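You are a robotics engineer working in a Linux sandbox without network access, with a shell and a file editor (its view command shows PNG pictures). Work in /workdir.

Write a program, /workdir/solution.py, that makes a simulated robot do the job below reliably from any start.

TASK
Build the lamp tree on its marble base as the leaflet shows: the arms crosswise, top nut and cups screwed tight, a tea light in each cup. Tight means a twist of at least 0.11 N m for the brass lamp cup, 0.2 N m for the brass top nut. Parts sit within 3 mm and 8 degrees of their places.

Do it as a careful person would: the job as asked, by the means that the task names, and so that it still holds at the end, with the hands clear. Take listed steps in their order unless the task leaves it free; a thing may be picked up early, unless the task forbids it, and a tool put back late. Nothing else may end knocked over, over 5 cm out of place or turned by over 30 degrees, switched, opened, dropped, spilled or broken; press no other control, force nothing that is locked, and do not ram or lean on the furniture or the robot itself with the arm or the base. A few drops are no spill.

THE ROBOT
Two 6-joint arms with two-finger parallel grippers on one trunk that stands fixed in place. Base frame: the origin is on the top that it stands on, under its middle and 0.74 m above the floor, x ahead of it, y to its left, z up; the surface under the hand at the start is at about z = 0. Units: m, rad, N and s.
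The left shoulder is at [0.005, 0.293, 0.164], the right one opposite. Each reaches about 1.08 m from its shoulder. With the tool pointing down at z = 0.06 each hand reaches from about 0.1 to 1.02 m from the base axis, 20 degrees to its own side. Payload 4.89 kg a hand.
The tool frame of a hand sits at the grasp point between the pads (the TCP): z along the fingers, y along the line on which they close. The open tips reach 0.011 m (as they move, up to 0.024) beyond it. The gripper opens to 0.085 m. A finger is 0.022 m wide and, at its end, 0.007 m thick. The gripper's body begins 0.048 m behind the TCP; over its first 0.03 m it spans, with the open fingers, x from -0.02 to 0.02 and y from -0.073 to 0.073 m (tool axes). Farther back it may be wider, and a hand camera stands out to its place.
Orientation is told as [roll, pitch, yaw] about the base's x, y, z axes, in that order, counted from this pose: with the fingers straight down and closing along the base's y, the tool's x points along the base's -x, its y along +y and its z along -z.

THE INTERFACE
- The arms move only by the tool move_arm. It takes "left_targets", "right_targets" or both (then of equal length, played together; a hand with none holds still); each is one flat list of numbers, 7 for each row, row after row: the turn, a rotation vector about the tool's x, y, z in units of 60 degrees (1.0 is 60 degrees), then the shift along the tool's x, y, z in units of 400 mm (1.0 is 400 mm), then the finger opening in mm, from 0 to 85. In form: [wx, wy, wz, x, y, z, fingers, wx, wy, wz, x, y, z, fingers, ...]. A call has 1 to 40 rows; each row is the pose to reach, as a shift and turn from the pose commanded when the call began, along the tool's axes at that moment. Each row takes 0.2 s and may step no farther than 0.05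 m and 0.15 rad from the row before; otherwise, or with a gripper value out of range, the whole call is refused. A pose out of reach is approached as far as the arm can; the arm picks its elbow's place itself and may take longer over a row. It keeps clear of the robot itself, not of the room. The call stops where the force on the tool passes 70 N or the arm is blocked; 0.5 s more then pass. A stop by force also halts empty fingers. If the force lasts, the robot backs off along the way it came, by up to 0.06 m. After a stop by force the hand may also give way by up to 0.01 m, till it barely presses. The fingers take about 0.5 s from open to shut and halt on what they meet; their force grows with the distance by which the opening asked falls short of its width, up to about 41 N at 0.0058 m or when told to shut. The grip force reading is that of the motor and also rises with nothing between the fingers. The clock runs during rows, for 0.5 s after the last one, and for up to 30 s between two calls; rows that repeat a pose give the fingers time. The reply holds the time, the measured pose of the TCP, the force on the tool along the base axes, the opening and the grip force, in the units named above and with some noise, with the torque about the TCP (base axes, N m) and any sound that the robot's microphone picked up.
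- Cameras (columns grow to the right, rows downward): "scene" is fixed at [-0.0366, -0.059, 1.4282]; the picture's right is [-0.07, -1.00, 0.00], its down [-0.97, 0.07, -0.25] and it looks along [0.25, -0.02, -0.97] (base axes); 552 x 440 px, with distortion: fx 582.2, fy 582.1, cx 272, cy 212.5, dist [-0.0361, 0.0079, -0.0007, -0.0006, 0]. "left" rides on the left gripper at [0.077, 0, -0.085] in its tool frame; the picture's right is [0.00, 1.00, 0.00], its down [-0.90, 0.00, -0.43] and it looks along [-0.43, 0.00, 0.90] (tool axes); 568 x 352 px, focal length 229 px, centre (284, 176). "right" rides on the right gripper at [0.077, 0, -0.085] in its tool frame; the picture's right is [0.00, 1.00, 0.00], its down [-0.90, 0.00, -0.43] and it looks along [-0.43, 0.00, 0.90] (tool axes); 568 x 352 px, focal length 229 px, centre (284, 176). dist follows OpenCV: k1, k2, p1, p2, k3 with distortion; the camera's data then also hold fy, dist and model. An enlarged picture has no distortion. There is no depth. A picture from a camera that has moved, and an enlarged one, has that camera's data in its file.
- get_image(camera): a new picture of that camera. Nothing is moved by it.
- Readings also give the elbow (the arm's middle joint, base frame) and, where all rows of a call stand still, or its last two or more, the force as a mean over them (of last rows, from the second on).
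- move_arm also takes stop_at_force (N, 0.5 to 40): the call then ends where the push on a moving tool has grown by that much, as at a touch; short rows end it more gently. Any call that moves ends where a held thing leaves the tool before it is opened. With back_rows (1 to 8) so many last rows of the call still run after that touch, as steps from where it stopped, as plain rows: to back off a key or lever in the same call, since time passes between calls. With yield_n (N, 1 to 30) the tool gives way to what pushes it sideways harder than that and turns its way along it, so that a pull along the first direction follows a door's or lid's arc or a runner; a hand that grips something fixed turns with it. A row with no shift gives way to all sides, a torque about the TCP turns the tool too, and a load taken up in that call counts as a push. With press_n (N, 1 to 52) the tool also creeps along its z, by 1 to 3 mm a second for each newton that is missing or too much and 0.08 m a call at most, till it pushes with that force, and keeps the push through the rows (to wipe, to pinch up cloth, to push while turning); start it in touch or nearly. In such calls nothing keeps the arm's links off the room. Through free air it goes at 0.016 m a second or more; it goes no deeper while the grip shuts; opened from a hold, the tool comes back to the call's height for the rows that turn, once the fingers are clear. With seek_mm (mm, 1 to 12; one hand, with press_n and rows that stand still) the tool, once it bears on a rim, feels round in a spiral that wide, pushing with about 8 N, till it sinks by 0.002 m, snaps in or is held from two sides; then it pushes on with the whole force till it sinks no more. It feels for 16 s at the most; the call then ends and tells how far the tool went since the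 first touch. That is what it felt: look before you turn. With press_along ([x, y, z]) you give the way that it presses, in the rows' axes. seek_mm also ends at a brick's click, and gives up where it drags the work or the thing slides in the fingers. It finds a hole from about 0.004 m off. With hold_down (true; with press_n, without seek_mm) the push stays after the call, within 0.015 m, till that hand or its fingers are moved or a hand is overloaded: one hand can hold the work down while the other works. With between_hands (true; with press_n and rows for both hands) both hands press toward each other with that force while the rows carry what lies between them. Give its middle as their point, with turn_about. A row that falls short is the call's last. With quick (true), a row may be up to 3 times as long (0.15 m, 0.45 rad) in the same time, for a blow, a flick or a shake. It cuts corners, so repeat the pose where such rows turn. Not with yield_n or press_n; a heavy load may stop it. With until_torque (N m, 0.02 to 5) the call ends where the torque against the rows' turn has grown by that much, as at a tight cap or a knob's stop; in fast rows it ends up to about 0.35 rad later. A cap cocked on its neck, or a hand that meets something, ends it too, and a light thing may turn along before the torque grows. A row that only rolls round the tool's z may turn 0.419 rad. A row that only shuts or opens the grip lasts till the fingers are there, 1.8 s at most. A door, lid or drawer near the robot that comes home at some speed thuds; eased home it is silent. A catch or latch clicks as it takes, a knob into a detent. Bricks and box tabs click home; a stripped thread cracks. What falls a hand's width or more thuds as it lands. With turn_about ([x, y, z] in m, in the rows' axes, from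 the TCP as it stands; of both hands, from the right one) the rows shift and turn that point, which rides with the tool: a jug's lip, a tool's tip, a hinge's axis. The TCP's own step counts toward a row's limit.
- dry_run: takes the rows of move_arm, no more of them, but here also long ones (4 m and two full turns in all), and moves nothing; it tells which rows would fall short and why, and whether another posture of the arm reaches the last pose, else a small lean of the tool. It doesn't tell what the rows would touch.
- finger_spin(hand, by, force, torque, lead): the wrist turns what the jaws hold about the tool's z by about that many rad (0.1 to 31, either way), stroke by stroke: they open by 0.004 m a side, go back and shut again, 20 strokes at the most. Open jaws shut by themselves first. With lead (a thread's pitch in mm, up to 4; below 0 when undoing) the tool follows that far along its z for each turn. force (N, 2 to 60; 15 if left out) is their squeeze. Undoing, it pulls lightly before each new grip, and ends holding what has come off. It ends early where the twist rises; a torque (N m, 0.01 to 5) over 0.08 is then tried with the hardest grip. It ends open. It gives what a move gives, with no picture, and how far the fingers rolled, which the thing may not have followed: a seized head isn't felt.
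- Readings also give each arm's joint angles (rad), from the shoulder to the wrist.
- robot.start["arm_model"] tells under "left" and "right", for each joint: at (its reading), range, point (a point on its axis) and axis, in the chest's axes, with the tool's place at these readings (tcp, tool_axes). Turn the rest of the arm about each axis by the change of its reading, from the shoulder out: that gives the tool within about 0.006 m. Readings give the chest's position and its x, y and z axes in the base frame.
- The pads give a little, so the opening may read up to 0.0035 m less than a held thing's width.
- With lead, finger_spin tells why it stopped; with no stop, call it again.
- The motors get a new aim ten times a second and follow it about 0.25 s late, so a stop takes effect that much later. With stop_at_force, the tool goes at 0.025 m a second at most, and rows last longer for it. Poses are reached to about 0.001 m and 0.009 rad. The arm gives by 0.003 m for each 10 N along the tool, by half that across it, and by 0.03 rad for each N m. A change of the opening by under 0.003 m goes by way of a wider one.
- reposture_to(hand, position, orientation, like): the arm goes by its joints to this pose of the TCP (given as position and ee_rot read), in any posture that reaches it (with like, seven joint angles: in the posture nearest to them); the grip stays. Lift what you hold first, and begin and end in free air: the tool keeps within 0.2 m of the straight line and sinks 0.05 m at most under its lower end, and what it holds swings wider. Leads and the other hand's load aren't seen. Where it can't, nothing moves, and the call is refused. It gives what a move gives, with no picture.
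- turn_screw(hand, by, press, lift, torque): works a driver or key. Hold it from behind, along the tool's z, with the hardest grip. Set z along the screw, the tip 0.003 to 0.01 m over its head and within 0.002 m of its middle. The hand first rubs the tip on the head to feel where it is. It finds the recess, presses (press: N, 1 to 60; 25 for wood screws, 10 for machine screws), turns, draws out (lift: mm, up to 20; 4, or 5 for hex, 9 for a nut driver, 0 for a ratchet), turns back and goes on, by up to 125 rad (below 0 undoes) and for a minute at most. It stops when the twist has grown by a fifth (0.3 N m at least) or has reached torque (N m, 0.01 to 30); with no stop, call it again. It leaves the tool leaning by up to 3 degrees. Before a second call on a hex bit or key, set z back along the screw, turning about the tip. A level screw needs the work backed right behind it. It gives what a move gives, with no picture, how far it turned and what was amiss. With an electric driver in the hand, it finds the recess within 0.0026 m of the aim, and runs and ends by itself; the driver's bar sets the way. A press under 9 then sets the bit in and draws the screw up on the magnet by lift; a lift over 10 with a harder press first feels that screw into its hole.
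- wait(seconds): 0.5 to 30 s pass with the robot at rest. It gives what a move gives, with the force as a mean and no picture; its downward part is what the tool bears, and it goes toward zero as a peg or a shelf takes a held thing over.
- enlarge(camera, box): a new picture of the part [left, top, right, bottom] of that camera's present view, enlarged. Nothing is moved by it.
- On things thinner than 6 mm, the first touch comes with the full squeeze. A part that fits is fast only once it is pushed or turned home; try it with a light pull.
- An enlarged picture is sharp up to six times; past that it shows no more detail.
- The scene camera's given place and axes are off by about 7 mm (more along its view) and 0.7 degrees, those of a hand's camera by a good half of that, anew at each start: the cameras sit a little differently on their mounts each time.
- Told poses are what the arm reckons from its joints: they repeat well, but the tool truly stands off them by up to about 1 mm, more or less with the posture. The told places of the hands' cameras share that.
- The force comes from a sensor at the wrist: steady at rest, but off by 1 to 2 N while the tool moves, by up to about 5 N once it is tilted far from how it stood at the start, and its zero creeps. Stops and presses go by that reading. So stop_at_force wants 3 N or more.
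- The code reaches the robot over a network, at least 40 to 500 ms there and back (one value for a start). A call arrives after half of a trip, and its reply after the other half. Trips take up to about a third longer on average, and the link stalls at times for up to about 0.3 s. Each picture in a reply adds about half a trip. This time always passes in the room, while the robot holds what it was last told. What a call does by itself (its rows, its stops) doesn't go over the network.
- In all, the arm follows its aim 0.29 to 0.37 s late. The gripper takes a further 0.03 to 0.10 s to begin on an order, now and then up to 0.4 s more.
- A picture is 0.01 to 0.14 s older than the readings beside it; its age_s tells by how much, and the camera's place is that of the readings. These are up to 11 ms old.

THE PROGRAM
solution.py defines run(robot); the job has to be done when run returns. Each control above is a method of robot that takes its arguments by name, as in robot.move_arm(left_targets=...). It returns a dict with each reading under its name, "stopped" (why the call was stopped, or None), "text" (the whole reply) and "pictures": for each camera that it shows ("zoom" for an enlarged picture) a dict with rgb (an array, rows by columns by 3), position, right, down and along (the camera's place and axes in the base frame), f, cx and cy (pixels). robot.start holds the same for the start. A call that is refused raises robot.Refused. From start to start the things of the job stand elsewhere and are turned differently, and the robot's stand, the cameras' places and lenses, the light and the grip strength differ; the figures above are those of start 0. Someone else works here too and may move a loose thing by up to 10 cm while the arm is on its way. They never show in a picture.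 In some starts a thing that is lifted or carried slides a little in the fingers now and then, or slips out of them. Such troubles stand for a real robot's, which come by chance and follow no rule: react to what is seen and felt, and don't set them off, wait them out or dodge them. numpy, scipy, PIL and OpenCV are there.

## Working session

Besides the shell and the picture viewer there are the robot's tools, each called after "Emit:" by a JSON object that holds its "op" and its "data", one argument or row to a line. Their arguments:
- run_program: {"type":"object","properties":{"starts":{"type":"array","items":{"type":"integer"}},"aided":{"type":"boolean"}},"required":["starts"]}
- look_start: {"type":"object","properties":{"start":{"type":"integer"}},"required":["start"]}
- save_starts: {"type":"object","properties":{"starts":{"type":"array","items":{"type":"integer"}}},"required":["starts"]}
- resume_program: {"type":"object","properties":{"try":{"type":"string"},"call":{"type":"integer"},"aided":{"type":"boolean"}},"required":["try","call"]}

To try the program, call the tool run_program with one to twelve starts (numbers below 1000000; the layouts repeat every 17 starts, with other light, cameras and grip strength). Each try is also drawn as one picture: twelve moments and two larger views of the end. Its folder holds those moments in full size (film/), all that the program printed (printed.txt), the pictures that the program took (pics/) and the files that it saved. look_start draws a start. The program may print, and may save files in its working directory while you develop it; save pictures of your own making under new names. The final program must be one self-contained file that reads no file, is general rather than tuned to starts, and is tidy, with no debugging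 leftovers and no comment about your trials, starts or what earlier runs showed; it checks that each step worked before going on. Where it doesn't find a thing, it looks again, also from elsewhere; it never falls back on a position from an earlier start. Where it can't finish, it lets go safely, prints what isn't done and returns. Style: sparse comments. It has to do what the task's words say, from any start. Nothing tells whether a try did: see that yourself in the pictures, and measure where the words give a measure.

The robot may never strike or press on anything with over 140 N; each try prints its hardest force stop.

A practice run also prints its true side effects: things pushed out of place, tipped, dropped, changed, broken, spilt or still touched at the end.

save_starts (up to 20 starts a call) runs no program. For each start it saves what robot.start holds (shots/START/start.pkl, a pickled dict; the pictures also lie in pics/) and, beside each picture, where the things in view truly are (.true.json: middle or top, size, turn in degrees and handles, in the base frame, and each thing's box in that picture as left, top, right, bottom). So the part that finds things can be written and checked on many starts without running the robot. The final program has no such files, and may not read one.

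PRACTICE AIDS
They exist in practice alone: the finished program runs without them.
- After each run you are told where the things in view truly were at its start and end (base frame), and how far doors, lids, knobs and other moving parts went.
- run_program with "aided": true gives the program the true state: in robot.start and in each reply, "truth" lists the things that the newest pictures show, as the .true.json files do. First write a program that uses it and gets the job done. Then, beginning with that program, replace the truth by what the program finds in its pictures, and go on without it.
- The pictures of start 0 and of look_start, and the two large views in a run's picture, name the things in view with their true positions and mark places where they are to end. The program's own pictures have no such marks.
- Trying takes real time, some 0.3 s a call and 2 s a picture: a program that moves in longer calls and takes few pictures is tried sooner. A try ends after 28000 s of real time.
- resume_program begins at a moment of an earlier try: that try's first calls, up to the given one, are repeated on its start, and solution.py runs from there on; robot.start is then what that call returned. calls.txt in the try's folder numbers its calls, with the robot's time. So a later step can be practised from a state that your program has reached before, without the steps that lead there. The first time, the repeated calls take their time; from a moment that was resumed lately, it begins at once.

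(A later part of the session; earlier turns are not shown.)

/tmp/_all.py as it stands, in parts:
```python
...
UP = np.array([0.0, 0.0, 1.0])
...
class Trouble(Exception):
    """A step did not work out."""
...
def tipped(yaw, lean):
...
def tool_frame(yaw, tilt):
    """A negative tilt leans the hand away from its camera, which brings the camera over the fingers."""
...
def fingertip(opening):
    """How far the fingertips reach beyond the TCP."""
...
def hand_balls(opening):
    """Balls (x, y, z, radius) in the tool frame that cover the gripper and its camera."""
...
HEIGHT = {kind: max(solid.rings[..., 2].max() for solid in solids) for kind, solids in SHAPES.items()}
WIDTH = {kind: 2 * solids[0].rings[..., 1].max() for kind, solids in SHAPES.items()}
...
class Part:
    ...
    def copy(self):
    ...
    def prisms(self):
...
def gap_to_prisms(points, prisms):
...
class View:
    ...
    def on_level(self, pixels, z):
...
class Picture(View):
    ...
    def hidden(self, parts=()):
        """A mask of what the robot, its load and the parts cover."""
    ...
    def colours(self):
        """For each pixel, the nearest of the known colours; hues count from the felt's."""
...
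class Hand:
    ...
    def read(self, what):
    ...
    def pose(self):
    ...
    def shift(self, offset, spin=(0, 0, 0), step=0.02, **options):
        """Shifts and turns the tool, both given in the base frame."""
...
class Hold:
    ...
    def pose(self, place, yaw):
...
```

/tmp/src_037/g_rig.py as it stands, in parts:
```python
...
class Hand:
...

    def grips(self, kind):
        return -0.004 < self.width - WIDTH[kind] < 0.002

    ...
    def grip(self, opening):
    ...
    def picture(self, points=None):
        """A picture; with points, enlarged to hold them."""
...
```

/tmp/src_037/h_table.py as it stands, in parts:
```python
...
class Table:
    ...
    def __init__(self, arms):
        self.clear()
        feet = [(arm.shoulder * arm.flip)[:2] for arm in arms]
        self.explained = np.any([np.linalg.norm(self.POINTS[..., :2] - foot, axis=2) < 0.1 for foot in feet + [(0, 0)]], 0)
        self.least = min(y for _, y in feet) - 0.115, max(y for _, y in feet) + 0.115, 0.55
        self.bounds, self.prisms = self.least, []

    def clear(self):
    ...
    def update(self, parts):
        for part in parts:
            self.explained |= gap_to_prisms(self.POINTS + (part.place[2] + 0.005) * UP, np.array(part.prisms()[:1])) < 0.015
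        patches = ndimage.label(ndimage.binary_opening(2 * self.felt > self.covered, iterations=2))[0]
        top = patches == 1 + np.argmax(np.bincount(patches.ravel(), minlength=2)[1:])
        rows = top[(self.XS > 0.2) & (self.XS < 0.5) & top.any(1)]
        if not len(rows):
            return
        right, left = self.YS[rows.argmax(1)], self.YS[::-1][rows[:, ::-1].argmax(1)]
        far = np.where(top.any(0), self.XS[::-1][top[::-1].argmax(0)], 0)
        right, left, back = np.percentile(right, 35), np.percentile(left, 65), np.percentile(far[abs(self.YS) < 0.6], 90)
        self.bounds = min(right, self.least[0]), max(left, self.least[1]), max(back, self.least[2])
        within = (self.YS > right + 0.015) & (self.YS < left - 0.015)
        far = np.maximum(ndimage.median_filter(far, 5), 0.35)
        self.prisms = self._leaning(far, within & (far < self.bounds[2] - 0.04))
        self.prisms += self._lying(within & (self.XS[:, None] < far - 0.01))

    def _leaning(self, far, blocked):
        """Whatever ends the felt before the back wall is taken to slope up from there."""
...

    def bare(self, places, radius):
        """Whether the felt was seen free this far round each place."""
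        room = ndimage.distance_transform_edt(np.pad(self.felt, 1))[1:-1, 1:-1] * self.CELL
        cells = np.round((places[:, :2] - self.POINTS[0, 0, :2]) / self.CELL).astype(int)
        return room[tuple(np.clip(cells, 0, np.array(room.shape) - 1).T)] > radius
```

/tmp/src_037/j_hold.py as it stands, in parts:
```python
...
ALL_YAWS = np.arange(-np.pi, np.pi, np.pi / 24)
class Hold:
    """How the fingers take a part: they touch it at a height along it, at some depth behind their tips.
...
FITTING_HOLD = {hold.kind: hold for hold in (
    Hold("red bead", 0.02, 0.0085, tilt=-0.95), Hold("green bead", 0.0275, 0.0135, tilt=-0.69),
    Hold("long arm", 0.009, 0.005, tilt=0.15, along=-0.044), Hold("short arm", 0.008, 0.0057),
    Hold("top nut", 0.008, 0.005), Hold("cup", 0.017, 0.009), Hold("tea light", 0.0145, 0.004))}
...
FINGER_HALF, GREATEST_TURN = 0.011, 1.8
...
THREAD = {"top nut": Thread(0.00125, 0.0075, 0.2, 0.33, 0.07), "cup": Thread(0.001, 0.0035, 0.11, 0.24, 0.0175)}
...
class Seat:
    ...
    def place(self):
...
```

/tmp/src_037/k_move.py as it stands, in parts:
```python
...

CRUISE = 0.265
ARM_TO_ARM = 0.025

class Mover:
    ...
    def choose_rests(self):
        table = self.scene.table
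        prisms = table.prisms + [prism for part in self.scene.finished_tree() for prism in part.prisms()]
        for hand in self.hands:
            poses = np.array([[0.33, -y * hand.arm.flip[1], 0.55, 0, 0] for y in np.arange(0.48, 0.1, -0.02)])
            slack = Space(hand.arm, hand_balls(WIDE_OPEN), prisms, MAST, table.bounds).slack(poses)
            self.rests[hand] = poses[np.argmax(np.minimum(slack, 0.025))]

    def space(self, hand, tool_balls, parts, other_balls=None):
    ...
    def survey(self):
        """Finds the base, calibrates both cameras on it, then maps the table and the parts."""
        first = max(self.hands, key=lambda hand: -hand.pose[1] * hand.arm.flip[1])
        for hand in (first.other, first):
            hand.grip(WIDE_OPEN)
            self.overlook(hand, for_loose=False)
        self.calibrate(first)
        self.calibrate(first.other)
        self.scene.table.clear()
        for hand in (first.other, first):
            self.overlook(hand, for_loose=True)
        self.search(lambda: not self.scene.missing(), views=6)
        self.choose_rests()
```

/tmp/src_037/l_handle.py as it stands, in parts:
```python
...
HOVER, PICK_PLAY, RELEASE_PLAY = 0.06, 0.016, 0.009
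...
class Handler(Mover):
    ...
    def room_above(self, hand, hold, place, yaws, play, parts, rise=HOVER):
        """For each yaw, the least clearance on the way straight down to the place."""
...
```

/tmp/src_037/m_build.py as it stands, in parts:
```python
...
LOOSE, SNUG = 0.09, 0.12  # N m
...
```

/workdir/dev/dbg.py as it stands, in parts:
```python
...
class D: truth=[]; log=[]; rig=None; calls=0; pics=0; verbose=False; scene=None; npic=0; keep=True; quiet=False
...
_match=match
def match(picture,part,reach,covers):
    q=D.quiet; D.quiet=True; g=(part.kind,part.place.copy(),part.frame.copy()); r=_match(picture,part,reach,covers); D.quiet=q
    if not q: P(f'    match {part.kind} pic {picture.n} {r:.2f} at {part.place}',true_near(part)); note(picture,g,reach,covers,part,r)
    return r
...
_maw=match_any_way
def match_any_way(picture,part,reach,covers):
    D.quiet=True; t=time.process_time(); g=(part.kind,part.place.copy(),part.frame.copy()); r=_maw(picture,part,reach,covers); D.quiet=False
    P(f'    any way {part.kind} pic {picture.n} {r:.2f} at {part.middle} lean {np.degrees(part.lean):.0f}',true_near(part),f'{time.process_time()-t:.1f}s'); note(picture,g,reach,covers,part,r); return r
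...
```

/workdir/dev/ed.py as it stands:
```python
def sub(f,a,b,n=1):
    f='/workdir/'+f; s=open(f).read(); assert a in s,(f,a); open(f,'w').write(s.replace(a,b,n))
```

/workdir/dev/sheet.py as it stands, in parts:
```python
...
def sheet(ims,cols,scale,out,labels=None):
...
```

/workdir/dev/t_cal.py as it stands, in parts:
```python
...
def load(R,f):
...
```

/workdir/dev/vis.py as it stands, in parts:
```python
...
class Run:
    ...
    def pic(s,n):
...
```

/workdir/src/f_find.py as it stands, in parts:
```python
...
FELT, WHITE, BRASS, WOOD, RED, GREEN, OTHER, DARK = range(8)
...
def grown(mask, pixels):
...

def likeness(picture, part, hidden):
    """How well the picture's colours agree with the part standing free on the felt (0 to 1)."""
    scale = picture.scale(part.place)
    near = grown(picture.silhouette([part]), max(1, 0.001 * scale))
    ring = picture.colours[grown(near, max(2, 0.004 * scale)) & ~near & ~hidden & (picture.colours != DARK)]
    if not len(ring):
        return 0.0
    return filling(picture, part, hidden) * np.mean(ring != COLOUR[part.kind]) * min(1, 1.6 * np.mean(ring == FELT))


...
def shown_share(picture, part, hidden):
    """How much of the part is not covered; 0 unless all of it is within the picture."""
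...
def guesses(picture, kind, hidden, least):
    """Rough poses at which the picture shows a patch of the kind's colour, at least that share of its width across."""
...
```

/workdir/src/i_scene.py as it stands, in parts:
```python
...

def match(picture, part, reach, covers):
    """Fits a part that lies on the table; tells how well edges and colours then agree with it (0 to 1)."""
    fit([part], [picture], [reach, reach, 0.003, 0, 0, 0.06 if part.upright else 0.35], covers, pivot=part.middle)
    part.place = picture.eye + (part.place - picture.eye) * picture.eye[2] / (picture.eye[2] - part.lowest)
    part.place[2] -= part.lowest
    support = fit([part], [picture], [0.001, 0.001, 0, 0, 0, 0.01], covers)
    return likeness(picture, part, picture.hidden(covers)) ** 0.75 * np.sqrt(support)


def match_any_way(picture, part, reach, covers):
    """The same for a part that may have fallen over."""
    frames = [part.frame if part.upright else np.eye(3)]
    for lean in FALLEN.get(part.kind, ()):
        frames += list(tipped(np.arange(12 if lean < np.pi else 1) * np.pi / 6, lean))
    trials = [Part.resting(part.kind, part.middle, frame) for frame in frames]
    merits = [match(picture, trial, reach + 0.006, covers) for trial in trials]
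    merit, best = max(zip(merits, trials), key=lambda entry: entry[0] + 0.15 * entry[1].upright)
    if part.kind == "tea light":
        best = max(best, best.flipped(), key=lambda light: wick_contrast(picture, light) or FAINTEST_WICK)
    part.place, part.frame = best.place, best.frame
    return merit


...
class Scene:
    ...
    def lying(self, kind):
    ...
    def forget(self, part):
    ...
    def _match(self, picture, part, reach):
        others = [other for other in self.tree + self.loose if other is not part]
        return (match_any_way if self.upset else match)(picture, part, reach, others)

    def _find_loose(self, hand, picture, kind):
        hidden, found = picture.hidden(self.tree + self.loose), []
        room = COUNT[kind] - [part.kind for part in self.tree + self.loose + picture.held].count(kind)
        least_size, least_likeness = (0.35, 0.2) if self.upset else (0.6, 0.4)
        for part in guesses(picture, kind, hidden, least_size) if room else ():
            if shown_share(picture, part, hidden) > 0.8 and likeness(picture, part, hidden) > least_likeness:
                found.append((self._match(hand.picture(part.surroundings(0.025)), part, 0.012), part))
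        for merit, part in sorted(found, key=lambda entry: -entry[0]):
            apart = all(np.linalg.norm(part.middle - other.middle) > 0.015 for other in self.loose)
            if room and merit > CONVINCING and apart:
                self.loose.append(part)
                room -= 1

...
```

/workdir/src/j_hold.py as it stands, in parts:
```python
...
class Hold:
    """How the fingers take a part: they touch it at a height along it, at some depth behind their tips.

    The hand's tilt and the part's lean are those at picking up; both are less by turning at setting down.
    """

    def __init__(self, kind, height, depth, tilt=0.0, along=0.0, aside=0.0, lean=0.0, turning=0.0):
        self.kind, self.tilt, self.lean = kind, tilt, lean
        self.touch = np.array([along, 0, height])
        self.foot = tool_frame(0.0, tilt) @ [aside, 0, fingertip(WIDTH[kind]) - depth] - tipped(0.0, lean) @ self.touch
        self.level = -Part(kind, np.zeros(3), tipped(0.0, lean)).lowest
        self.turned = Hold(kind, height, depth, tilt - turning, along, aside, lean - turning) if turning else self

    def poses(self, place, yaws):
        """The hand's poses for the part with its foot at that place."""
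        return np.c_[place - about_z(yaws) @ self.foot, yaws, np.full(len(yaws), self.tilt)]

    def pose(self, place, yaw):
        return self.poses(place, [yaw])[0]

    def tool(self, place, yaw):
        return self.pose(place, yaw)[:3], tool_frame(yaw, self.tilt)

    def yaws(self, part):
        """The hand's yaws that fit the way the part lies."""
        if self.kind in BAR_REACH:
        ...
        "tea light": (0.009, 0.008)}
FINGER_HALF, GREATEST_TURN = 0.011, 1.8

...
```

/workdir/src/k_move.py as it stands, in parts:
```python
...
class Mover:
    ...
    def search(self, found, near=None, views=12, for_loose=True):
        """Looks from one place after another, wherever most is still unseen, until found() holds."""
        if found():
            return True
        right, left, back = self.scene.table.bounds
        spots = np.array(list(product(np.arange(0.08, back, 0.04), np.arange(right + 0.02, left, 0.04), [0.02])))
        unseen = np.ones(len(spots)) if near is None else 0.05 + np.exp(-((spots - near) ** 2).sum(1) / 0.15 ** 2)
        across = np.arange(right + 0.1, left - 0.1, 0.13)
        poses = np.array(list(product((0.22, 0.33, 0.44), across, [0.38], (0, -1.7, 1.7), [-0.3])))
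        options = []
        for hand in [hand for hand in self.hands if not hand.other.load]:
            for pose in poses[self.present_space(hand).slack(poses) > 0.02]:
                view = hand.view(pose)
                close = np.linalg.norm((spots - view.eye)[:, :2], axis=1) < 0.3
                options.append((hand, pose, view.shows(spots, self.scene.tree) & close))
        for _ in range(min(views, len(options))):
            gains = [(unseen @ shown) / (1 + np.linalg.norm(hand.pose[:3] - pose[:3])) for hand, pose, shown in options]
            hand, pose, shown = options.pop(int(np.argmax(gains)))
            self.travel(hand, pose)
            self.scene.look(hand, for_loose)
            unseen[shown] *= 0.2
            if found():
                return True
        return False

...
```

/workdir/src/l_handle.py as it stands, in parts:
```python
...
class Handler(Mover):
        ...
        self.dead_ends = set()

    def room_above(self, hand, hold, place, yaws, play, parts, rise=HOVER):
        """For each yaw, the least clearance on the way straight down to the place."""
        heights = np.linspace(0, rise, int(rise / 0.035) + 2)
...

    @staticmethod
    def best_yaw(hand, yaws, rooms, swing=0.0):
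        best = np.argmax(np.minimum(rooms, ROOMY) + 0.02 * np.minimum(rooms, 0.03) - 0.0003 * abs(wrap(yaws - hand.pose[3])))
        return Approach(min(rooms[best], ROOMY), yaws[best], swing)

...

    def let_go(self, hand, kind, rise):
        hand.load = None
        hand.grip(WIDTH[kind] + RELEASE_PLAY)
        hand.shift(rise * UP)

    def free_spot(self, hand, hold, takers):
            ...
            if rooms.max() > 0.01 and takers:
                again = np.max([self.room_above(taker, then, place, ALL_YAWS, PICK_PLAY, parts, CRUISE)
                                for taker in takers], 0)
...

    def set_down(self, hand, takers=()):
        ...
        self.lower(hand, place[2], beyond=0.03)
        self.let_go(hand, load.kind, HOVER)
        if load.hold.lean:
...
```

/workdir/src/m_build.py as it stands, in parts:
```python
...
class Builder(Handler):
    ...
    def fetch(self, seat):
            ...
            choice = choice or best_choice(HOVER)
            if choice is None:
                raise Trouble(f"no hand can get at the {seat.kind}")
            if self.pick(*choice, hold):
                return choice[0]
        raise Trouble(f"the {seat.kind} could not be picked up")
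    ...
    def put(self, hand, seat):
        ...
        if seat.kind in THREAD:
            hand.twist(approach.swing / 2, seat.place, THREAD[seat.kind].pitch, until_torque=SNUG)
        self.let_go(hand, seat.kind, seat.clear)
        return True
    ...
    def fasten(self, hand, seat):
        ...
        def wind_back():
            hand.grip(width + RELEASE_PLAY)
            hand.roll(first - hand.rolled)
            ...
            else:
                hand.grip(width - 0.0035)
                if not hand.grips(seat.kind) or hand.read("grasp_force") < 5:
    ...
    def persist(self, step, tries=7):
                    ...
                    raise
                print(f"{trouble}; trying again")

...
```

View /tmp/low.png

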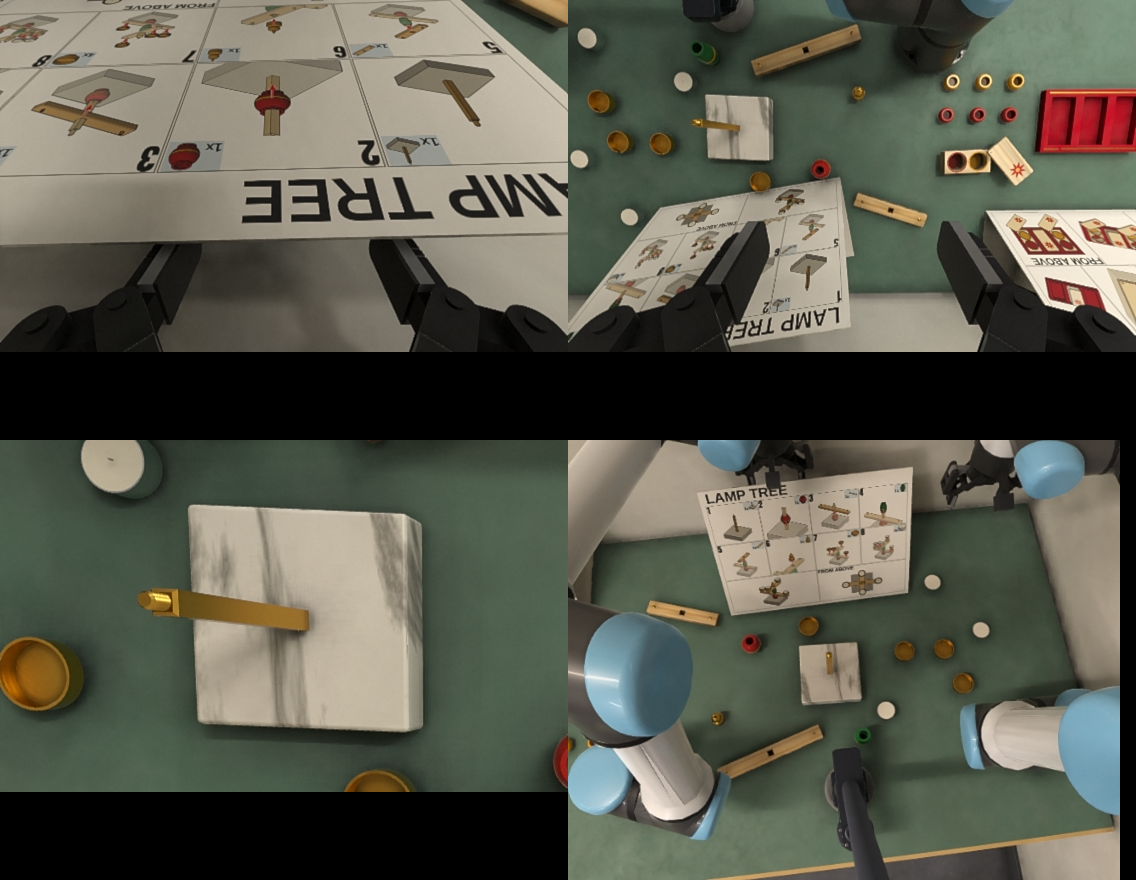

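```bash
cd /workdir && python - <<'E'
exec(open('dev/ed.py').read())
sub('src/k_move.py','''        first = max(self.hands, key=lambda hand: -hand.pose[1] * hand.arm.flip[1])
''','''        for hand in self.hands:
            if hand.pose[2] < ALOFT - 0.005:
                hand.shift((ALOFT - hand.pose[2]) * UP)
        first = max(self.hands, key=lambda hand: -hand.pose[1] * hand.arm.flip[1])
''')
sub('src/k_move.py','CRUISE = 0.265\n','CRUISE, ALOFT = 0.265, 0.34  # heights that clear the tree, and the leaflets too\n')
E
cat runs/0{2[5-9],3[0-9],45}_*/printed.txt | grep -v "^\[\|^clock\|finished" | sed 's/; trying again//' | sort | uniq -c | sort -rn | head -30; ls -d runs/0{2[5-9],3[0-9],45}_* | wc -l
for f in runs/0{3[4-6],45}_*/trace.txt; do grep -H "TROUBLE.*slipped" $f | sed -E 's/.*runs.([0-9]+_start[0-9]+).*TROUBLE the (.*) slipped.*(\[.step.*.send.\]).*/\1 \2 \3/' | tr -d "'" | cut -c1-150; done; grep -H "any way.* 0\.[6-9][0-9] .*lean \([1-9]\)" runs/0{3[4-6],45}_*/trace.txt | sed -E 's/runs.([0-9]+_start[0-9]+).*any way/\1/' | cut -c1-100
```

```text
      9 the cup slipped out of the fingers
      9 
      6 the tea light could not be picked up
      6 no hand can get at the tea light
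      6 no hand can get at the cup
      6 <run_path>.Abort
      5 the top nut turns without getting tight
      5 the fingers missed the cup
      5     cups = [self.install(on_stud(arm, side)) for arm, side in product(arms, (-1, 1))]
      5             ~~~~~~~~~~~~^^^^^^^^^^^^^^^^^^^^
      5                                ^^^^^^^^^^^^^
      4 the top nut slipped out of the fingers
      4 the tea light slipped out of the fingers
      4 , line 2057, in build
      4   File "solution.py", line 2236, in ins
      4     if s.done.count('cup')==1: raise Abort()
      3 the right hand met something on its way down
      3 the long arm jammed on its way down
      3 the left hand met something on its way down
      3 the fingers missed the tea light
      3 row 1 steps farther than a row can; nothing moved
      3 ValueError: list.remove(x): x not in list
      3 : P('  forget',part.kind,part.place,true_near(part)); _forget(s,part)
      3   File "solution.py", line 1184, in forget
      3     ~~~~~~~~~~~~~~~~~^^^^^^
      3     self.loose.remove(part)
      3                                                                          ~~~~~~~^^^^^^^^
      2 the short arm slipped out of the fingers
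      2 the short arm jammed on its way down
      2 the right camera could not be calibrated
80
035_start47 cup [step, mount, fetch, g, pick, shift, send]
035_start54 cup [step, mount, fetch, g, pick, shift, send]
036_start68 cup [step, mount, fetch, g, pick, shift, send]
045_start571 short arm [step, mount, g, put, g, aim, come_over_tree, travel, _move, go, send]
045_start571 cup [step, mount, fetch, g, pick, shift, send]
045_start601 cup [step, mount, fetch, g, pick, shift, send]
045_start601 cup [step, mount, fetch, g, pick, shift, send]
045_start601 tea light [step, mount, g, put, g, aim, come_over_tree, travel, _move, go, send]
045_start628 tea light [step, mount, g, put, g, aim, travel, _move, go, send]
045_start631 top nut [step, mount, fetch, g, pick, shift, send]
045_start80 tea light [step, mount, g, put, g, aim, travel, _move, go, send]
045_start80 tea light pic 172 0.61 at [0.7362 0.0697 0.019 ] lean 90 no truth 1.9s
```

```bash
cd /workdir && cat src/c_parts.py | sed -n 1,190p; python - <<'E'
exec(open('dev/vis.py').read())
R=Run('045_start80'); ims=[R.pic(n).raw for n in (170,172)]
print(list(R.E.values())[-1]['loose'])
sheet(ims,2,1,'/tmp/low.png')
E
```

```text
# ---------------------------------------------------------------- shapes (origin at the middle of the foot)

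class Solid:
    """A profile of (distance from the axis, height), swept round a circle or, with half sizes, round a rectangle.

    A hollow one hides nothing; a shiny one mirrors the felt and shows no edges while it stands upright.
    """

    GRID = 0.0001

    def __init__(self, profile, half=None, at=(0, 0, 0), hollow=False, shiny=False, spacing=0.0013):
        self.profile = profile = np.array(profile, float) / 1000
        self.half, self.at = half and np.array(half) / 1000, np.array(at) / 1000
        self.hollow, self.shiny = hollow, shiny
        if half:
            signs = np.array([[1, 1], [-1, 1], [-1, -1], [1, -1]])
            flat = signs * (self.half + profile[:, :1, None])
        else:
            angles = np.arange(48) * np.pi / 24
            flat = profile[:, :1, None] * np.c_[np.cos(angles), np.sin(angles)]
        self.rings = self.at + np.dstack([flat, np.broadcast_to(profile[:, 1:], flat.shape[:2])])
        self._list_edges(spacing)
        self.low = profile.min(0) - 3 * self.GRID
        cells = np.round((profile - self.low) / self.GRID).astype(np.int32)
        section = cv2.fillPoly(np.zeros(cells.max(0)[::-1] + 4, np.uint8), [cells], 1)
        self.section = cv2.erode(section, np.ones((5, 5)), borderValue=0).astype(bool)

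    def _list_edges(self, spacing):
        corner = self.rings
        beside = np.roll(corner, -1, 1)
        normal = unit(np.cross(beside[1:] - corner[:-1], corner[1:] - beside[:-1]))
        below, above = np.concatenate([normal[-1:], normal]), np.concatenate([normal, normal[:1]])
        groups = [(corner[1:-1], beside[1:-1], below[1:-1], above[1:-1]),
                  (corner[:-1], corner[1:], np.roll(normal, 1, 1), normal)]
        first, last, one, other = (np.concatenate([group[i].reshape(-1, 3) for group in groups]) for i in range(4))
        ends = np.cumsum(np.linalg.norm(last - first, axis=1))
        marks = np.arange(spacing / 2, ends[-1], spacing)
        edge = np.searchsorted(ends, marks)
        self.points = last[edge] - (ends[edge] - marks)[:, None] * unit(last - first)[edge]
        self.tangents, self.faces = unit(last - first)[edge], np.stack([one[edge], other[edge]])
        self.crease = (self.faces[0] * self.faces[1]).sum(1) < np.cos(0.6)

    def edges(self, eye):
        """Points and directions of the creases and outlines that face the eye."""
        facing = (self.faces * (eye - self.points)).sum(2) > 0
        shown = (facing[0] != facing[1]) | (facing[0] & self.crease)
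        return self.points[shown], self.tangents[shown]

    def blocks(self, starts, rays):
        """Which of the rays run through the solid."""
        with np.errstate(divide="ignore", invalid="ignore"):
            bounds = (np.array([self.rings.min((0, 1)), self.rings.max((0, 1))])[:, None] - starts) / rays
        enters, leaves = np.maximum(bounds.min(0).max(1), 0.0006), bounds.max(0).min(1)
        crossing = (enters < leaves) & (not self.hollow)
        steps = enters[crossing, None] + (leaves - enters)[crossing, None] * np.linspace(0, 1, 40)
        crossing[crossing] = self.contains(starts[crossing, None] + steps[..., None] * rays[crossing, None]).any(1)
        return crossing

    def contains(self, points):
        x, y, z = np.moveaxis(points - self.at, -1, 0)
        out = np.hypot(x, y) if self.half is None else np.maximum(abs(x) - self.half[0], abs(y) - self.half[1])
        rows, columns = self.section.shape
        row = np.clip((z - self.low[1]) / self.GRID + 0.5, 0, rows - 1).astype(int)
        column = np.clip((out - self.low[0]) / self.GRID + 0.5, 6 * (self.low[0] < 0), columns - 1).astype(int)
        return self.section[row, column]


def block(half, height, spacing):
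    """A box; sizes in mm. Rounded edges show a little below the true top."""
    return Solid([(-min(half), 0), (0, 0), (0, height), (-min(half), height)], half, spacing=spacing)


def bead(girth, height, neck=12.0, collar=3.5, band=2.0, proud=0.15):
    """A barrel with a collar at each end and a band round its middle; sizes in mm."""
    middle, sag = height / 2, girth - proud - neck
    arc = ((middle - collar) ** 2 + sag ** 2) / (2 * sag)
    belly = [(neck + sag - arc + np.sqrt(arc ** 2 - (z - middle) ** 2), z) for z in np.linspace(collar, middle - band, 6)]
    lower = [(8.8, middle), (8.85, 1.05), (9.9, 0), (13.5, 0), (13.5, collar), *belly, (girth, middle - band)]
    return [Solid(lower + [(r, height - z) for r, z in lower[::-1]])]


def bar(half_length):
    stud = [(0, 15), (2.85, 15), (2.93, 22.2), (2.1, 23.1), (0, 23.1)]
    hole = Solid([(0.3, 14.9), (0, 14.9), (0, 14.85)], (6, 6), hollow=True)
    return [block((half_length + 0.1, 15.1), 14.2, 0.003), hole] + [
        Solid(stud, at=(side * (half_length - 16), 0, 0), spacing=0.0008) for side in (-1, 1)]


SHAPES = {
    "base": [block((65.1, 65.1), 30.5, 0.005),
             Solid([(-5.9, 32), (0, 32), (0, 154.2), (-1.6, 156.2), (-5.9, 156.2)], (5.92, 5.92), spacing=0.0017),
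             Solid([(0, 156.2), (3.9, 156.2), (3.9, 166.8), (3, 168.2), (0, 168.2)], spacing=0.001)],
    "red bead": bead(20.95, 40),
    "green bead": bead(17.9, 55),
    "long arm": bar(116),
    "short arm": bar(84),
    "top nut": [Solid([(0, 0), (13.45, 0), (13.5, 13.8), (6, 19), (8.9, 21.4), (10.15, 24), (10.4, 26.5),
                       (9.9, 29.3), (8.4, 32), (6, 34.1), (2.9, 35.5), (1.25, 45.6), (0, 46)])],
    "cup": [Solid([(0, 0), (12, 0), (12, 10), (22.3, 11), (22.55, 23), (20.75, 23), (20.4, 13), (0, 13)])],
    "tea light": [Solid([(0, 0), (19, 0), (19.05, 17.9), (0, 17.9)], shiny=True)] + [
        Solid([(rim, 17.85), (rim, 17.9), (0, 17.9)], hollow=True) for rim in (18.25, 19.05)],
}

HEIGHT = {kind: max(solid.rings[..., 2].max() for solid in solids) for kind, solids in SHAPES.items()}
WIDTH = {kind: 2 * solids[0].rings[..., 1].max() for kind, solids in SHAPES.items()}
BAR_REACH = {"long arm": 0.116, "short arm": 0.084}
SLAB_HALF, SLAB_TOP, POST_HALF, TIP_TOP = 0.065, 0.032, 0.006, 0.168
BAR_HALF, BAR_TOP, STUD_INSET, CUP_FLOOR = 0.015, 0.015, 0.016, 0.013


def prism(middle, half=(0, 0), yaw=0.0, radius=0.0, low=0.0, high=0.0, slope=0.0):
    """An upright obstacle with rounded corners; with a slope it rises as a wedge along its x."""
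    return [middle[0], middle[1], yaw, half[0], half[1], radius, low, high, slope]


class Part:
    def __init__(self, kind, place, frame=np.eye(3)):
        self.kind, self.place, self.frame = kind, np.array(place, float), np.array(frame, float)

    @classmethod
    def resting(cls, kind, middle, frame):
        """A part that lies on the table."""
        part = cls(kind, np.zeros(3), frame)
        part.place = np.r_[middle[:2] - part.middle[:2], -part.lowest]
        return part

    @property
    def middle(self):
        return self.at([0, 0, HEIGHT[self.kind] / 2])

    @property
    def lowest(self):
        return self.at(SHAPES[self.kind][0].rings)[..., 2].min()

    @property
    def lean(self):
        return np.arccos(np.clip(self.frame[2, 2], -1, 1))

    @property
    def upright(self):
        return self.lean < 0.25

    def flipped(self):
        return Part(self.kind, self.at([0, 0, HEIGHT[self.kind]]), self.frame * [1, -1, -1])

    def copy(self):
        return Part(self.kind, self.place, self.frame)

    def at(self, points):
        return self.place + np.asarray(points, float) @ self.frame.T

    def surroundings(self, margin):
        points = self.at(np.vstack([solid.rings.reshape(-1, 3) for solid in SHAPES[self.kind]]))
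        return points[:, None] + margin * np.array([[1, 0, 0], [0, 1, 0], [-1, 0, 0], [0, -1, 0]])

    def balls(self):
        """Balls (x, y, z, radius) in the part's own frame that cover it."""
        if self.kind in BAR_REACH:
            end = BAR_REACH[self.kind] - 0.009
            return np.array([[x, y, 0.009, 0.012] for x in np.linspace(-end, end, 15) for y in (-0.006, 0.006)])
        radius, height = WIDTH[self.kind] / 2, HEIGHT[self.kind]
        if height > 1.2 * radius:
            return np.array([[0, 0, z, radius] for z in (0.75 * radius, height - 0.75 * radius)])
        ring = np.arange(8) * np.pi / 4
        return np.array([[(radius - 0.01) * np.cos(a), (radius - 0.01) * np.sin(a), height / 2, 0.012] for a in ring])

    def prisms(self):
        z, yaw = self.place[2], heading(self.frame)
        if self.kind == "base":
            return [prism(self.place, (SLAB_HALF, SLAB_HALF), yaw, high=z + SLAB_TOP),
                    prism(self.place, (POST_HALF, POST_HALF), yaw, high=z + TIP_TOP)]
        corners = self.at(np.vstack([solid.rings.reshape(-1, 3) for solid in SHAPES[self.kind][:1]]))
        low, high = corners[:, 2].min(), corners[:, 2].max()
        if self.kind in BAR_REACH:
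            studs = [prism(self.stud(side), radius=0.003, low=high, high=high + 0.009) for side in (-1, 1)]
            return [prism(self.place, (BAR_REACH[self.kind], BAR_HALF), yaw, low=low, high=high + 0.001)] + studs
        radius = np.linalg.norm((corners - self.middle)[:, :2], axis=1).max()
        return [prism(self.middle, radius=radius, low=low, high=high)]

    def stud(self, side):
        return self.at([side * (BAR_REACH[self.kind] - STUD_INSET), 0, BAR_TOP])
[]
```

View /tmp/low.png

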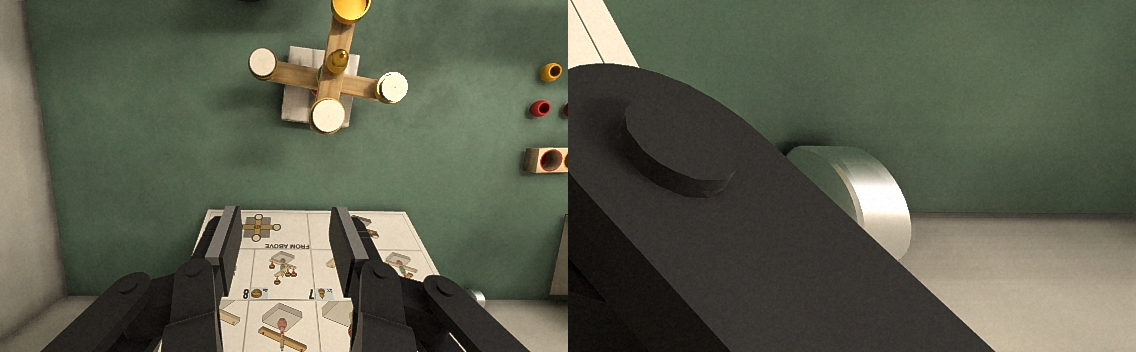

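```bash
cd /workdir && cat dev/r3.py; cat dev/mk.sh; sed -n 30,64p src/a_head.py; grep -n "WIDTH\[\|\.grips(\|\.lean\b\|tipped(" src/[g-z]_*.py | cut -c1-170
```

```text
for n in ('install',): trace(Builder,n,True)
def small(m):
    h=m.hands[1]; m.travel(h,np.array([0.33,-0.1,0.3,0,0])); r=D.rig
    def go(d,spin=(0,0,0)):
        p0=h.tool[0]; h.shift(np.array(d)/1000,np.array(spin)); p1=h.tool[0]; r.settle(); p2=h.tool[0]
        P('ask',d,spin,'got',np.round((p1-p0)*1000,1),np.round((p2-p0)*1000,1),h.read('ee_rot'),h.read('joint angles'))
    for d in [.5]*3+[-.5]*3+[.2]*3+[-.2]*2+[1,-1,1,-1,0,0]: go([d,0,0])
    for d in [.5]*2+[-.5]*2+[.5]: go([0,d,0])
    for d in [.5]*2+[-.5]*2+[.5]: go([0,0,d])
    for a in [.004]*2+[-.004]*2: go([0,0,0],(0,a,0))
    for a in [.004]*2+[-.004]*2: go([0,0,0],(a,0,0))
    for a in [.004]*2+[-.004]*2: go([0,0,0],(0,0,a))
def tq(h,secs,n):
    out=[]
    for _ in range(n): D.rig.reading=D.rig.robot.wait(seconds=secs); out.append(h.read('ft_torque')[2])
    return np.array(out)
def spin(h,**k):
    q=h.rolled; t=D.rig.reading['clock']; r=D.rig.reading=D.rig.robot.finger_spin(hand=h.name,**k); h.asked=h.width
    P('spin',k,'rolled',round(h.rolled-q,2),'in',round(r['clock']-t,1),h.pose,h.width,'|',' / '.join(l for l in r['text'].split('\n') if not l.startswith(('left','right','chest','clock','stops so'))))
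    return r
N=[0]
def screw(self,hand,seat,approach):
    th=THREAD[seat.kind]; axis=hand.load.part(hand.tool).place; hand.load=None; P('approach',approach)
    P('tq .5',tq(hand,.5,6),'tq 3',tq(hand,3,6))
    if seat.kind=='top nut':
        for by in (0.5,1.0,2.0,3.0,5.0): spin(hand,by=by,force=15,torque=.3,lead=1.25)
        for k in range(3):
            if 'twist' in spin(hand,by=20,force=15,torque=.3,lead=1.25)['text']: break
        return
    for k in range(12):
        if 'twist' in spin(hand,by=4,force=15,torque=.05,lead=1.0)['text']: break
    N[0]+=1; P('MARK cup'); hand.grip(0.0); axis=hand.tool[0]; q=hand.rolled
    hand.twist(-0.2,axis,th.pitch)
    for k in range(40):
        hand.twist(0.03,axis,th.pitch); r=D.rig.reading; t=tq(hand,.5,3)
        P(f'{hand.rolled-q:.3f}',r[hand.name+'_ft_torque'][2],t,hand.read('ft_force'),' / '.join(l for l in r['text'].split('\n') if not l.startswith(('left','right','chest','clock','stops so'))))
    raise Trouble('end')
Builder.screw=screw
def run(robot):
    m=Builder(Spy(robot))
    try:
        sv=m.survey
        def survey(): sv(); small(m)
        m.survey=survey
        m.build(); print('done')
    except Exception: P(traceback.format_exc()); print(traceback.format_exc()[-100:])
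    finish()
#!/bin/bash
cat /workdir/src/[a-z]_*.py "$@" > /workdir/solution.py


def about_z(angle):
    return turn(np.multiply.outer(angle, UP))


def wrap(angle, period=2 * np.pi):
    return (angle + period / 2) % period - period / 2


def nearest_angle(angles, wanted):
    return angles[np.argmin(abs(wrap(angles - wanted)))]


def unit(v):
    return v / np.maximum(np.linalg.norm(v, axis=-1, keepdims=True), 1e-12)


def heading(frame):
    return np.arctan2(frame[1, 0], frame[0, 0])


def tipped(yaw, lean):
    return about_z(yaw) @ turn(np.multiply.outer(lean, [0.0, -1.0, 0.0]))


def tool_frame(yaw, tilt):
    """A negative tilt leans the hand away from its camera, which brings the camera over the fingers."""
    return tipped(yaw, tilt) @ DOWNWARD


def yaw_and_tilt(frame):
    yaw = np.arctan2(-frame[0, 1], frame[1, 1])
    ahead = frame[:2, 2] @ [np.cos(yaw), np.sin(yaw)]
    return yaw, np.arctan2(ahead, -frame[2, 2])
src/g_rig.py:26:        frame = tipped(yaw, self.hold.lean) @ self.inside.frame.T
src/g_rig.py:68:        return -0.004 < self.width - WIDTH[kind] < 0.002
src/g_rig.py:77:        if self.load and not self.grips(self.load.kind):
src/i_scene.py:27:        frames += list(tipped(np.arange(12 if lean < np.pi else 1) * np.pi / 6, lean))
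src/j_hold.py:15:        self.kind, self.tilt, self.lean = kind, tilt, lean
src/j_hold.py:17:        self.foot = tool_frame(0.0, tilt) @ [aside, 0, fingertip(WIDTH[kind]) - depth] - tipped(0.0, lean) @ self.touch
src/j_hold.py:18:        self.level = -Part(kind, np.zeros(3), tipped(0.0, lean)).lowest
src/j_hold.py:35:        if abs(np.sin(self.lean)) < 0.2:
src/j_hold.py:37:        return np.arctan2(part.frame[1:2, 2], part.frame[0, 2]) + np.pi * (self.lean > 0)
src/j_hold.py:58:        touch = Part.resting(kind, np.zeros(3), tipped(0.0, lean - less)).at([0, 0, height])[2]
src/j_hold.py:77:        yield from righting_holds(kind, part.lean)
src/j_hold.py:78:        yield from (toppled_hold(kind, tilt, sign * part.lean, 0.0) for tilt, sign in product(tilts, (1, -1)))
src/l_handle.py:20:        return self.space(hand, hand_balls(WIDTH[hold.kind] + play), parts).slack(poses).reshape(len(heights), -1).min(0)
src/l_handle.py:30:        if (hand, hold.tilt, part) in self.dead_ends or abs(abs(hold.lean) - part.lean) > 0.3:
src/l_handle.py:55:        hand.grip(WIDTH[part.kind] + PICK_PLAY)
src/l_handle.py:60:            held = Part.resting(part.kind, part.middle, tipped(yaw, hold.lean))
src/l_handle.py:68:        if not hand.grips(part.kind):
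src/l_handle.py:118:        hand.grip(WIDTH[kind] + RELEASE_PLAY)
src/l_handle.py:131:        outline = tipped(ALL_YAWS, hold.lean) @ Part(hold.kind, np.zeros(3)).balls()[:, :3].T * [[1], [1], [0]]
src/l_handle.py:132:        then = next(righting_holds(hold.kind, hold.lean)) if hold.lean else FITTING_HOLD[hold.kind]
src/l_handle.py:145:                rooms = np.minimum(rooms, again if hold.kind in BAR_REACH or hold.lean else again.max())
src/l_handle.py:167:        if load.hold.lean:
src/l_handle.py:179:            wanted = self.hands if hold.turned.lean else takers
src/m_build.py:140:        space = self.space(hand, hand_balls(WIDTH[seat.kind] + RELEASE_PLAY), self.around(seat))
src/m_build.py:166:        hand.grip(WIDTH[seat.kind] + RELEASE_PLAY)
src/m_build.py:229:        thread, hold, width = THREAD[seat.kind], FITTING_HOLD[seat.kind], WIDTH[seat.kind]
src/m_build.py:249:                if not hand.grips(seat.kind) or hand.read("grasp_force") < 5:
src/m_build.py:270:            if hand.load and not hand.grips(hand.load.kind):
```

```bash
cd /workdir && cp -r src /tmp/src_045 && python - <<'E'
exec(open('dev/ed.py').read())
# holds
sub('src/j_hold.py','''    The hand's tilt and the part's lean are those at picking up; both are less by turning at setting down.
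    """

    def __init__(self, kind, height, depth, tilt=0.0, along=0.0, aside=0.0, lean=0.0, turning=0.0):
        self.kind, self.tilt, self.lean = kind, tilt, lean
        self.touch = np.array([along, 0, height])
        self.foot = tool_frame(0.0, tilt) @ [aside, 0, fingertip(WIDTH[kind]) - depth] - tipped(0.0, lean) @ self.touch
        self.level = -Part(kind, np.zeros(3), tipped(0.0, lean)).lowest
        self.turned = Hold(kind, height, depth, tilt - turning, along, aside, lean - turning) if turning else self
''','''    The hand's tilt and the part's lean are those at picking up; both are less by turning at setting down.
    Endwise, a part that lies on its side is taken by its two ends.
    """

    def __init__(self, kind, height, depth, tilt=0.0, along=0.0, aside=0.0, lean=0.0, turning=0.0, endwise=False):
        self.kind, self.tilt, self.lean = kind, tilt, lean
        self.width, self.spin = (HEIGHT[kind], np.pi / 2) if endwise else (WIDTH[kind], 0.0)
        self.touch = np.array([along, 0, height])
        self.foot = tool_frame(0.0, tilt) @ [aside, 0, fingertip(self.width) - depth] - self.part_frame(0.0) @ self.touch
        self.level = -Part(kind, np.zeros(3), self.part_frame(0.0)).lowest
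        self.turned = Hold(kind, height, depth, tilt - turning, along, aside, lean - turning) if turning else self

    def part_frame(self, yaw):
        return tipped(yaw + self.spin, self.lean)
''')
sub('src/j_hold.py','+ np.pi * (self.lean > 0)\n','+ np.pi * (self.lean > 0) - self.spin\n')
sub('src/j_hold.py','''FINGER_HALF, GREATEST_TURN''','''END_DEPTH = {"red bead": 0.005, "green bead": 0.004, "tea light": -0.003}
FINGER_HALF, GREATEST_TURN''')
sub('src/j_hold.py','''in product(tilts, (1, -1)))
        return
''','''in product(tilts, (1, -1)))
        for tilt, sign in product(tilts, (1, -1)) if kind in END_DEPTH else ():
            yield Hold(kind, HEIGHT[kind] / 2, END_DEPTH[kind], tilt, lean=sign * np.pi / 2, endwise=True)
        return
''')
sub('src/g_rig.py','frame = tipped(yaw, self.hold.lean) @','frame = self.hold.part_frame(yaw) @')
sub('src/g_rig.py','''    def grips(self, kind):
        return -0.004 < self.width - WIDTH[kind] < 0.002''','''    def grips(self, hold):
        return -0.004 < self.width - hold.width < 0.002''')
sub('src/g_rig.py','self.grips(self.load.kind)','self.grips(self.load.hold)')
sub('src/l_handle.py','hand_balls(WIDTH[hold.kind] + play)','hand_balls(hold.width + play)')
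sub('src/l_handle.py','- part.lean) > 0.3:','- part.lean) > 0.3 + 0.1 * hold.spin:')
sub('src/l_handle.py','hand.grip(WIDTH[part.kind] + PICK_PLAY)','hand.grip(hold.width + PICK_PLAY)')
sub('src/l_handle.py','part.middle, tipped(yaw, hold.lean))','part.middle, hold.part_frame(yaw))')
sub('src/l_handle.py','hand.grips(part.kind)','hand.grips(hold)')
sub('src/l_handle.py','''    def let_go(self, hand, kind, rise):
        hand.load = None
        hand.grip(WIDTH[kind] + RELEASE_PLAY)''','''    @staticmethod
    def let_go(hand, hold, rise):
        hand.load = None
        hand.grip(hold.width + RELEASE_PLAY)''')
sub('src/l_handle.py','outline = tipped(ALL_YAWS, hold.lean) @','outline = hold.part_frame(ALL_YAWS) @')
sub('src/l_handle.py','self.room_above(taker, then, place, ALL_YAWS, PICK','self.room_above(taker, then, place, ALL_YAWS + hold.spin, PICK')
sub('src/l_handle.py','self.let_go(hand, load.kind, HOVER)','self.let_go(hand, load.hold, HOVER)')
sub('src/m_build.py','''until_torque=SNUG)
        self.let_go(hand, seat.kind, seat.clear)''','''until_torque=SNUG)
        self.let_go(hand, load.hold, seat.clear)''')
sub('src/m_build.py','self.let_go(hand, seat.kind, seat.clear)','self.let_go(hand, hold, seat.clear)')
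sub('src/m_build.py','''thread, hold, width = THREAD[seat.kind], FITTING_HOLD[seat.kind], WIDTH[seat.kind]''','thread, hold = THREAD[seat.kind], FITTING_HOLD[seat.kind]')
sub('src/m_build.py','hand.grip(width + RELEASE_PLAY)','hand.grip(hold.width + RELEASE_PLAY)')
sub('src/m_build.py','hand.grip(width - 0.0035)','hand.grip(hold.width - 0.0035)')
sub('src/m_build.py','hand.grips(seat.kind)','hand.grips(hold)')
sub('src/m_build.py','hand.grips(hand.load.kind)','hand.grips(hand.load.hold)')
sub('src/m_build.py','''            if choice is None:
                raise Trouble(f"no hand can get at''','''            if choice is None:
                for part in scene.lying(seat.kind):
                    scene.forget(part)
                raise Trouble(f"no hand can get at''')
# table
sub('src/h_table.py','''        self.bounds, self.prisms = self.least, []
''','''        self.bounds, self.prisms, self.far = self.least, [], np.ones(len(self.YS))
''')
sub('src/h_table.py','''        for part in parts:
            self.explained |= gap_to_prisms(self.POINTS + (part.place[2] + 0.005) * UP, np.array(part.prisms()[:1])) < 0.015
        patches = ndimage.label(ndimage.binary_opening(2 * self.felt > self.covered, iterations=2))[0]
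''','''        felt = 2 * self.felt > self.covered
        for part in parts:
            gaps = gap_to_prisms(self.POINTS + (part.place[2] + 0.005) * UP, np.array(part.prisms()[:1]))
            self.explained |= gaps < 0.015
            felt |= (gaps < 0.003) & (part.lowest < 0.005)
        patches = ndimage.label(ndimage.binary_opening(felt, iterations=2))[0]
''')
sub('src/h_table.py','''        self.prisms = self._leaning(''','''        self.far = np.where((self.YS > right) & (self.YS < left), far, -1)
        self.prisms = self._leaning(''')
sub('src/h_table.py','''    def bare(self''','''    def backdrop(self, picture):
        """A mask of where the picture looks past the end of the felt, at a wall or a leaflet."""
        x, y, _ = picture.on_level(np.indices(picture.size).transpose(1, 2, 0), 0).T
        return x > np.interp(y, self.YS, self.far) - 0.002

    def bare(self''')
# finding
sub('src/f_find.py','def likeness(picture, part, hidden):','def likeness(picture, part, hidden, backdrop=False):')
sub('src/f_find.py','''    ring = picture.colours[grown(near, max(2, 0.004 * scale)) & ~near & ~hidden & (picture.colours != DARK)]''','''    ring = picture.colours[grown(near, max(2, 0.004 * scale)) & ~(near | hidden | backdrop) & (picture.colours != DARK)]''')
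sub('src/i_scene.py','def match(picture, part, reach, covers):','def match(picture, part, reach, covers, backdrop=False):')
sub('src/i_scene.py','likeness(picture, part, picture.hidden(covers)) **','likeness(picture, part, picture.hidden(covers), backdrop) **')
sub('src/i_scene.py','''def match_any_way(picture, part, reach, covers):
    """The same for a part that may have fallen over."""''','''def match_any_way(picture, part, reach, covers, backdrop):
    """The same for a part that may have fallen over, or rolled up against something."""''')
sub('src/i_scene.py','match(picture, trial, reach + 0.006, covers) for','match(picture, trial, reach + 0.006, covers, backdrop) for')
sub('src/i_scene.py','''        return (match_any_way if self.upset else match)(picture, part, reach, others)
''','''        if self.upset:
            return match_any_way(picture, part, reach, others, self.table.backdrop(picture))
        return match(picture, part, reach, others)
''')
sub('src/i_scene.py','''        least_size, least_likeness = (0.35, 0.2) if self.upset else (0.6, 0.4)
        for part in guesses(picture, kind, hidden, least_size) if room else ():
            if shown_share(picture, part, hidden) > 0.8 and likeness(picture, part, hidden) > least_likeness:
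''','''        least_size, least_likeness, backdrop = (0.35, 0.2, self.table.backdrop(picture)) if self.upset else (0.6, 0.4, False)
        for part in guesses(picture, kind, hidden | backdrop, least_size) if room else ():
            if shown_share(picture, part, hidden) > 0.8 and likeness(picture, part, hidden, backdrop) > least_likeness:
''')
sub('src/k_move.py','''        across = np.arange(right + 0.1, left - 0.1, 0.13)
        poses = np.array(list(product((0.22, 0.33, 0.44), across, [0.38], (0, -1.7, 1.7), [-0.3])))''','''        ahead, across = np.arange(0.22, back - 0.08, 0.11), np.arange(right + 0.1, left - 0.1, 0.13)
        poses = np.array(list(product(ahead, across, [0.38], (0, -1.7, 1.7), [-0.3])))''')
# dev wrappers
sub('dev/dbg.py','''def match(picture,part,reach,covers):
    q=D.quiet; D.quiet=True; g=(part.kind,part.place.copy(),part.frame.copy()); r=_match(picture,part,reach,covers)''','''def match(picture,part,reach,covers,backdrop=False):
    q=D.quiet; D.quiet=True; g=(part.kind,part.place.copy(),part.frame.copy()); r=_match(picture,part,reach,covers,backdrop)''')
sub('dev/dbg.py','def match_any_way(picture,part,reach,covers):','def match_any_way(picture,part,reach,covers,backdrop):')
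sub('dev/dbg.py','r=_maw(picture,part,reach,covers)','r=_maw(picture,part,reach,covers,backdrop)')
E
cat dev/mock2.py; sed -n '/^if __name__/,$p' dev/mock.py; cat dev/mockall.sh
```

```text
def _fasten(s,hand,seat):
    hold=FITTING_HOLD[seat.kind]; ap=s.seat_approach(hand,seat); yaw=ap.yaw+ap.swing/2
    s.travel(hand,hold.pose(seat.place+seat.clear*UP,yaw)); keep=s.scene.tree; s.scene.tree=keep[:-1]
    hand.descend(*hold.tool(seat.place,yaw))
    hand.twist(ap.swing,seat.place); hand.roll(-ap.swing); hand.roll(0.3); s.let_go(hand,seat.kind,seat.clear); s.scene.tree=keep
    s.swings.append(round(ap.swing,1))
Builder.fasten=_fasten
def _lower(s,hand,height,*a,**k): hand.shift((height-hand.load.part(hand.tool).place[2])*UP); return 0
Handler.lower=_lower
Builder.seated=lambda s,hand,seat:seat.stand_in()
_pk=Handler.pick
def pk(s,hand,part,hold):
    hand.rig.robot.grab=hold.kind; return _pk(s,hand,part,hold)
Handler.pick=pk
def fit_tree(*a): return 0.9
if __name__=='__main__':
    for a in sys.argv[1:]:
        a=a.split(':'); one(int(a[0]),int(a[1]) if len(a)>1 else None)
        if os.environ.get('TB'): print(getattr(one,'tb','')[:2500])
#!/bin/bash
# usage: mockall.sh [seed]
s=${1:+:$1}; cd /workdir; export OMP_NUM_THREADS=1 OPENBLAS_NUM_THREADS=1 MALLOC_TRIM_THRESHOLD_=2000000000 MALLOC_MMAP_THRESHOLD_=2000000000
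(python dev/mock.py 0$s 1$s 2$s 3$s 4$s 5$s 6$s 7$s 8$s > /tmp/m1.txt 2>&1 &  python dev/mock.py 9$s 10$s 11$s 12$s 13$s 14$s 15$s 16$s > /tmp/m2.txt 2>&1; wait); cat /tmp/m1.txt /tmp/m2.txt
```

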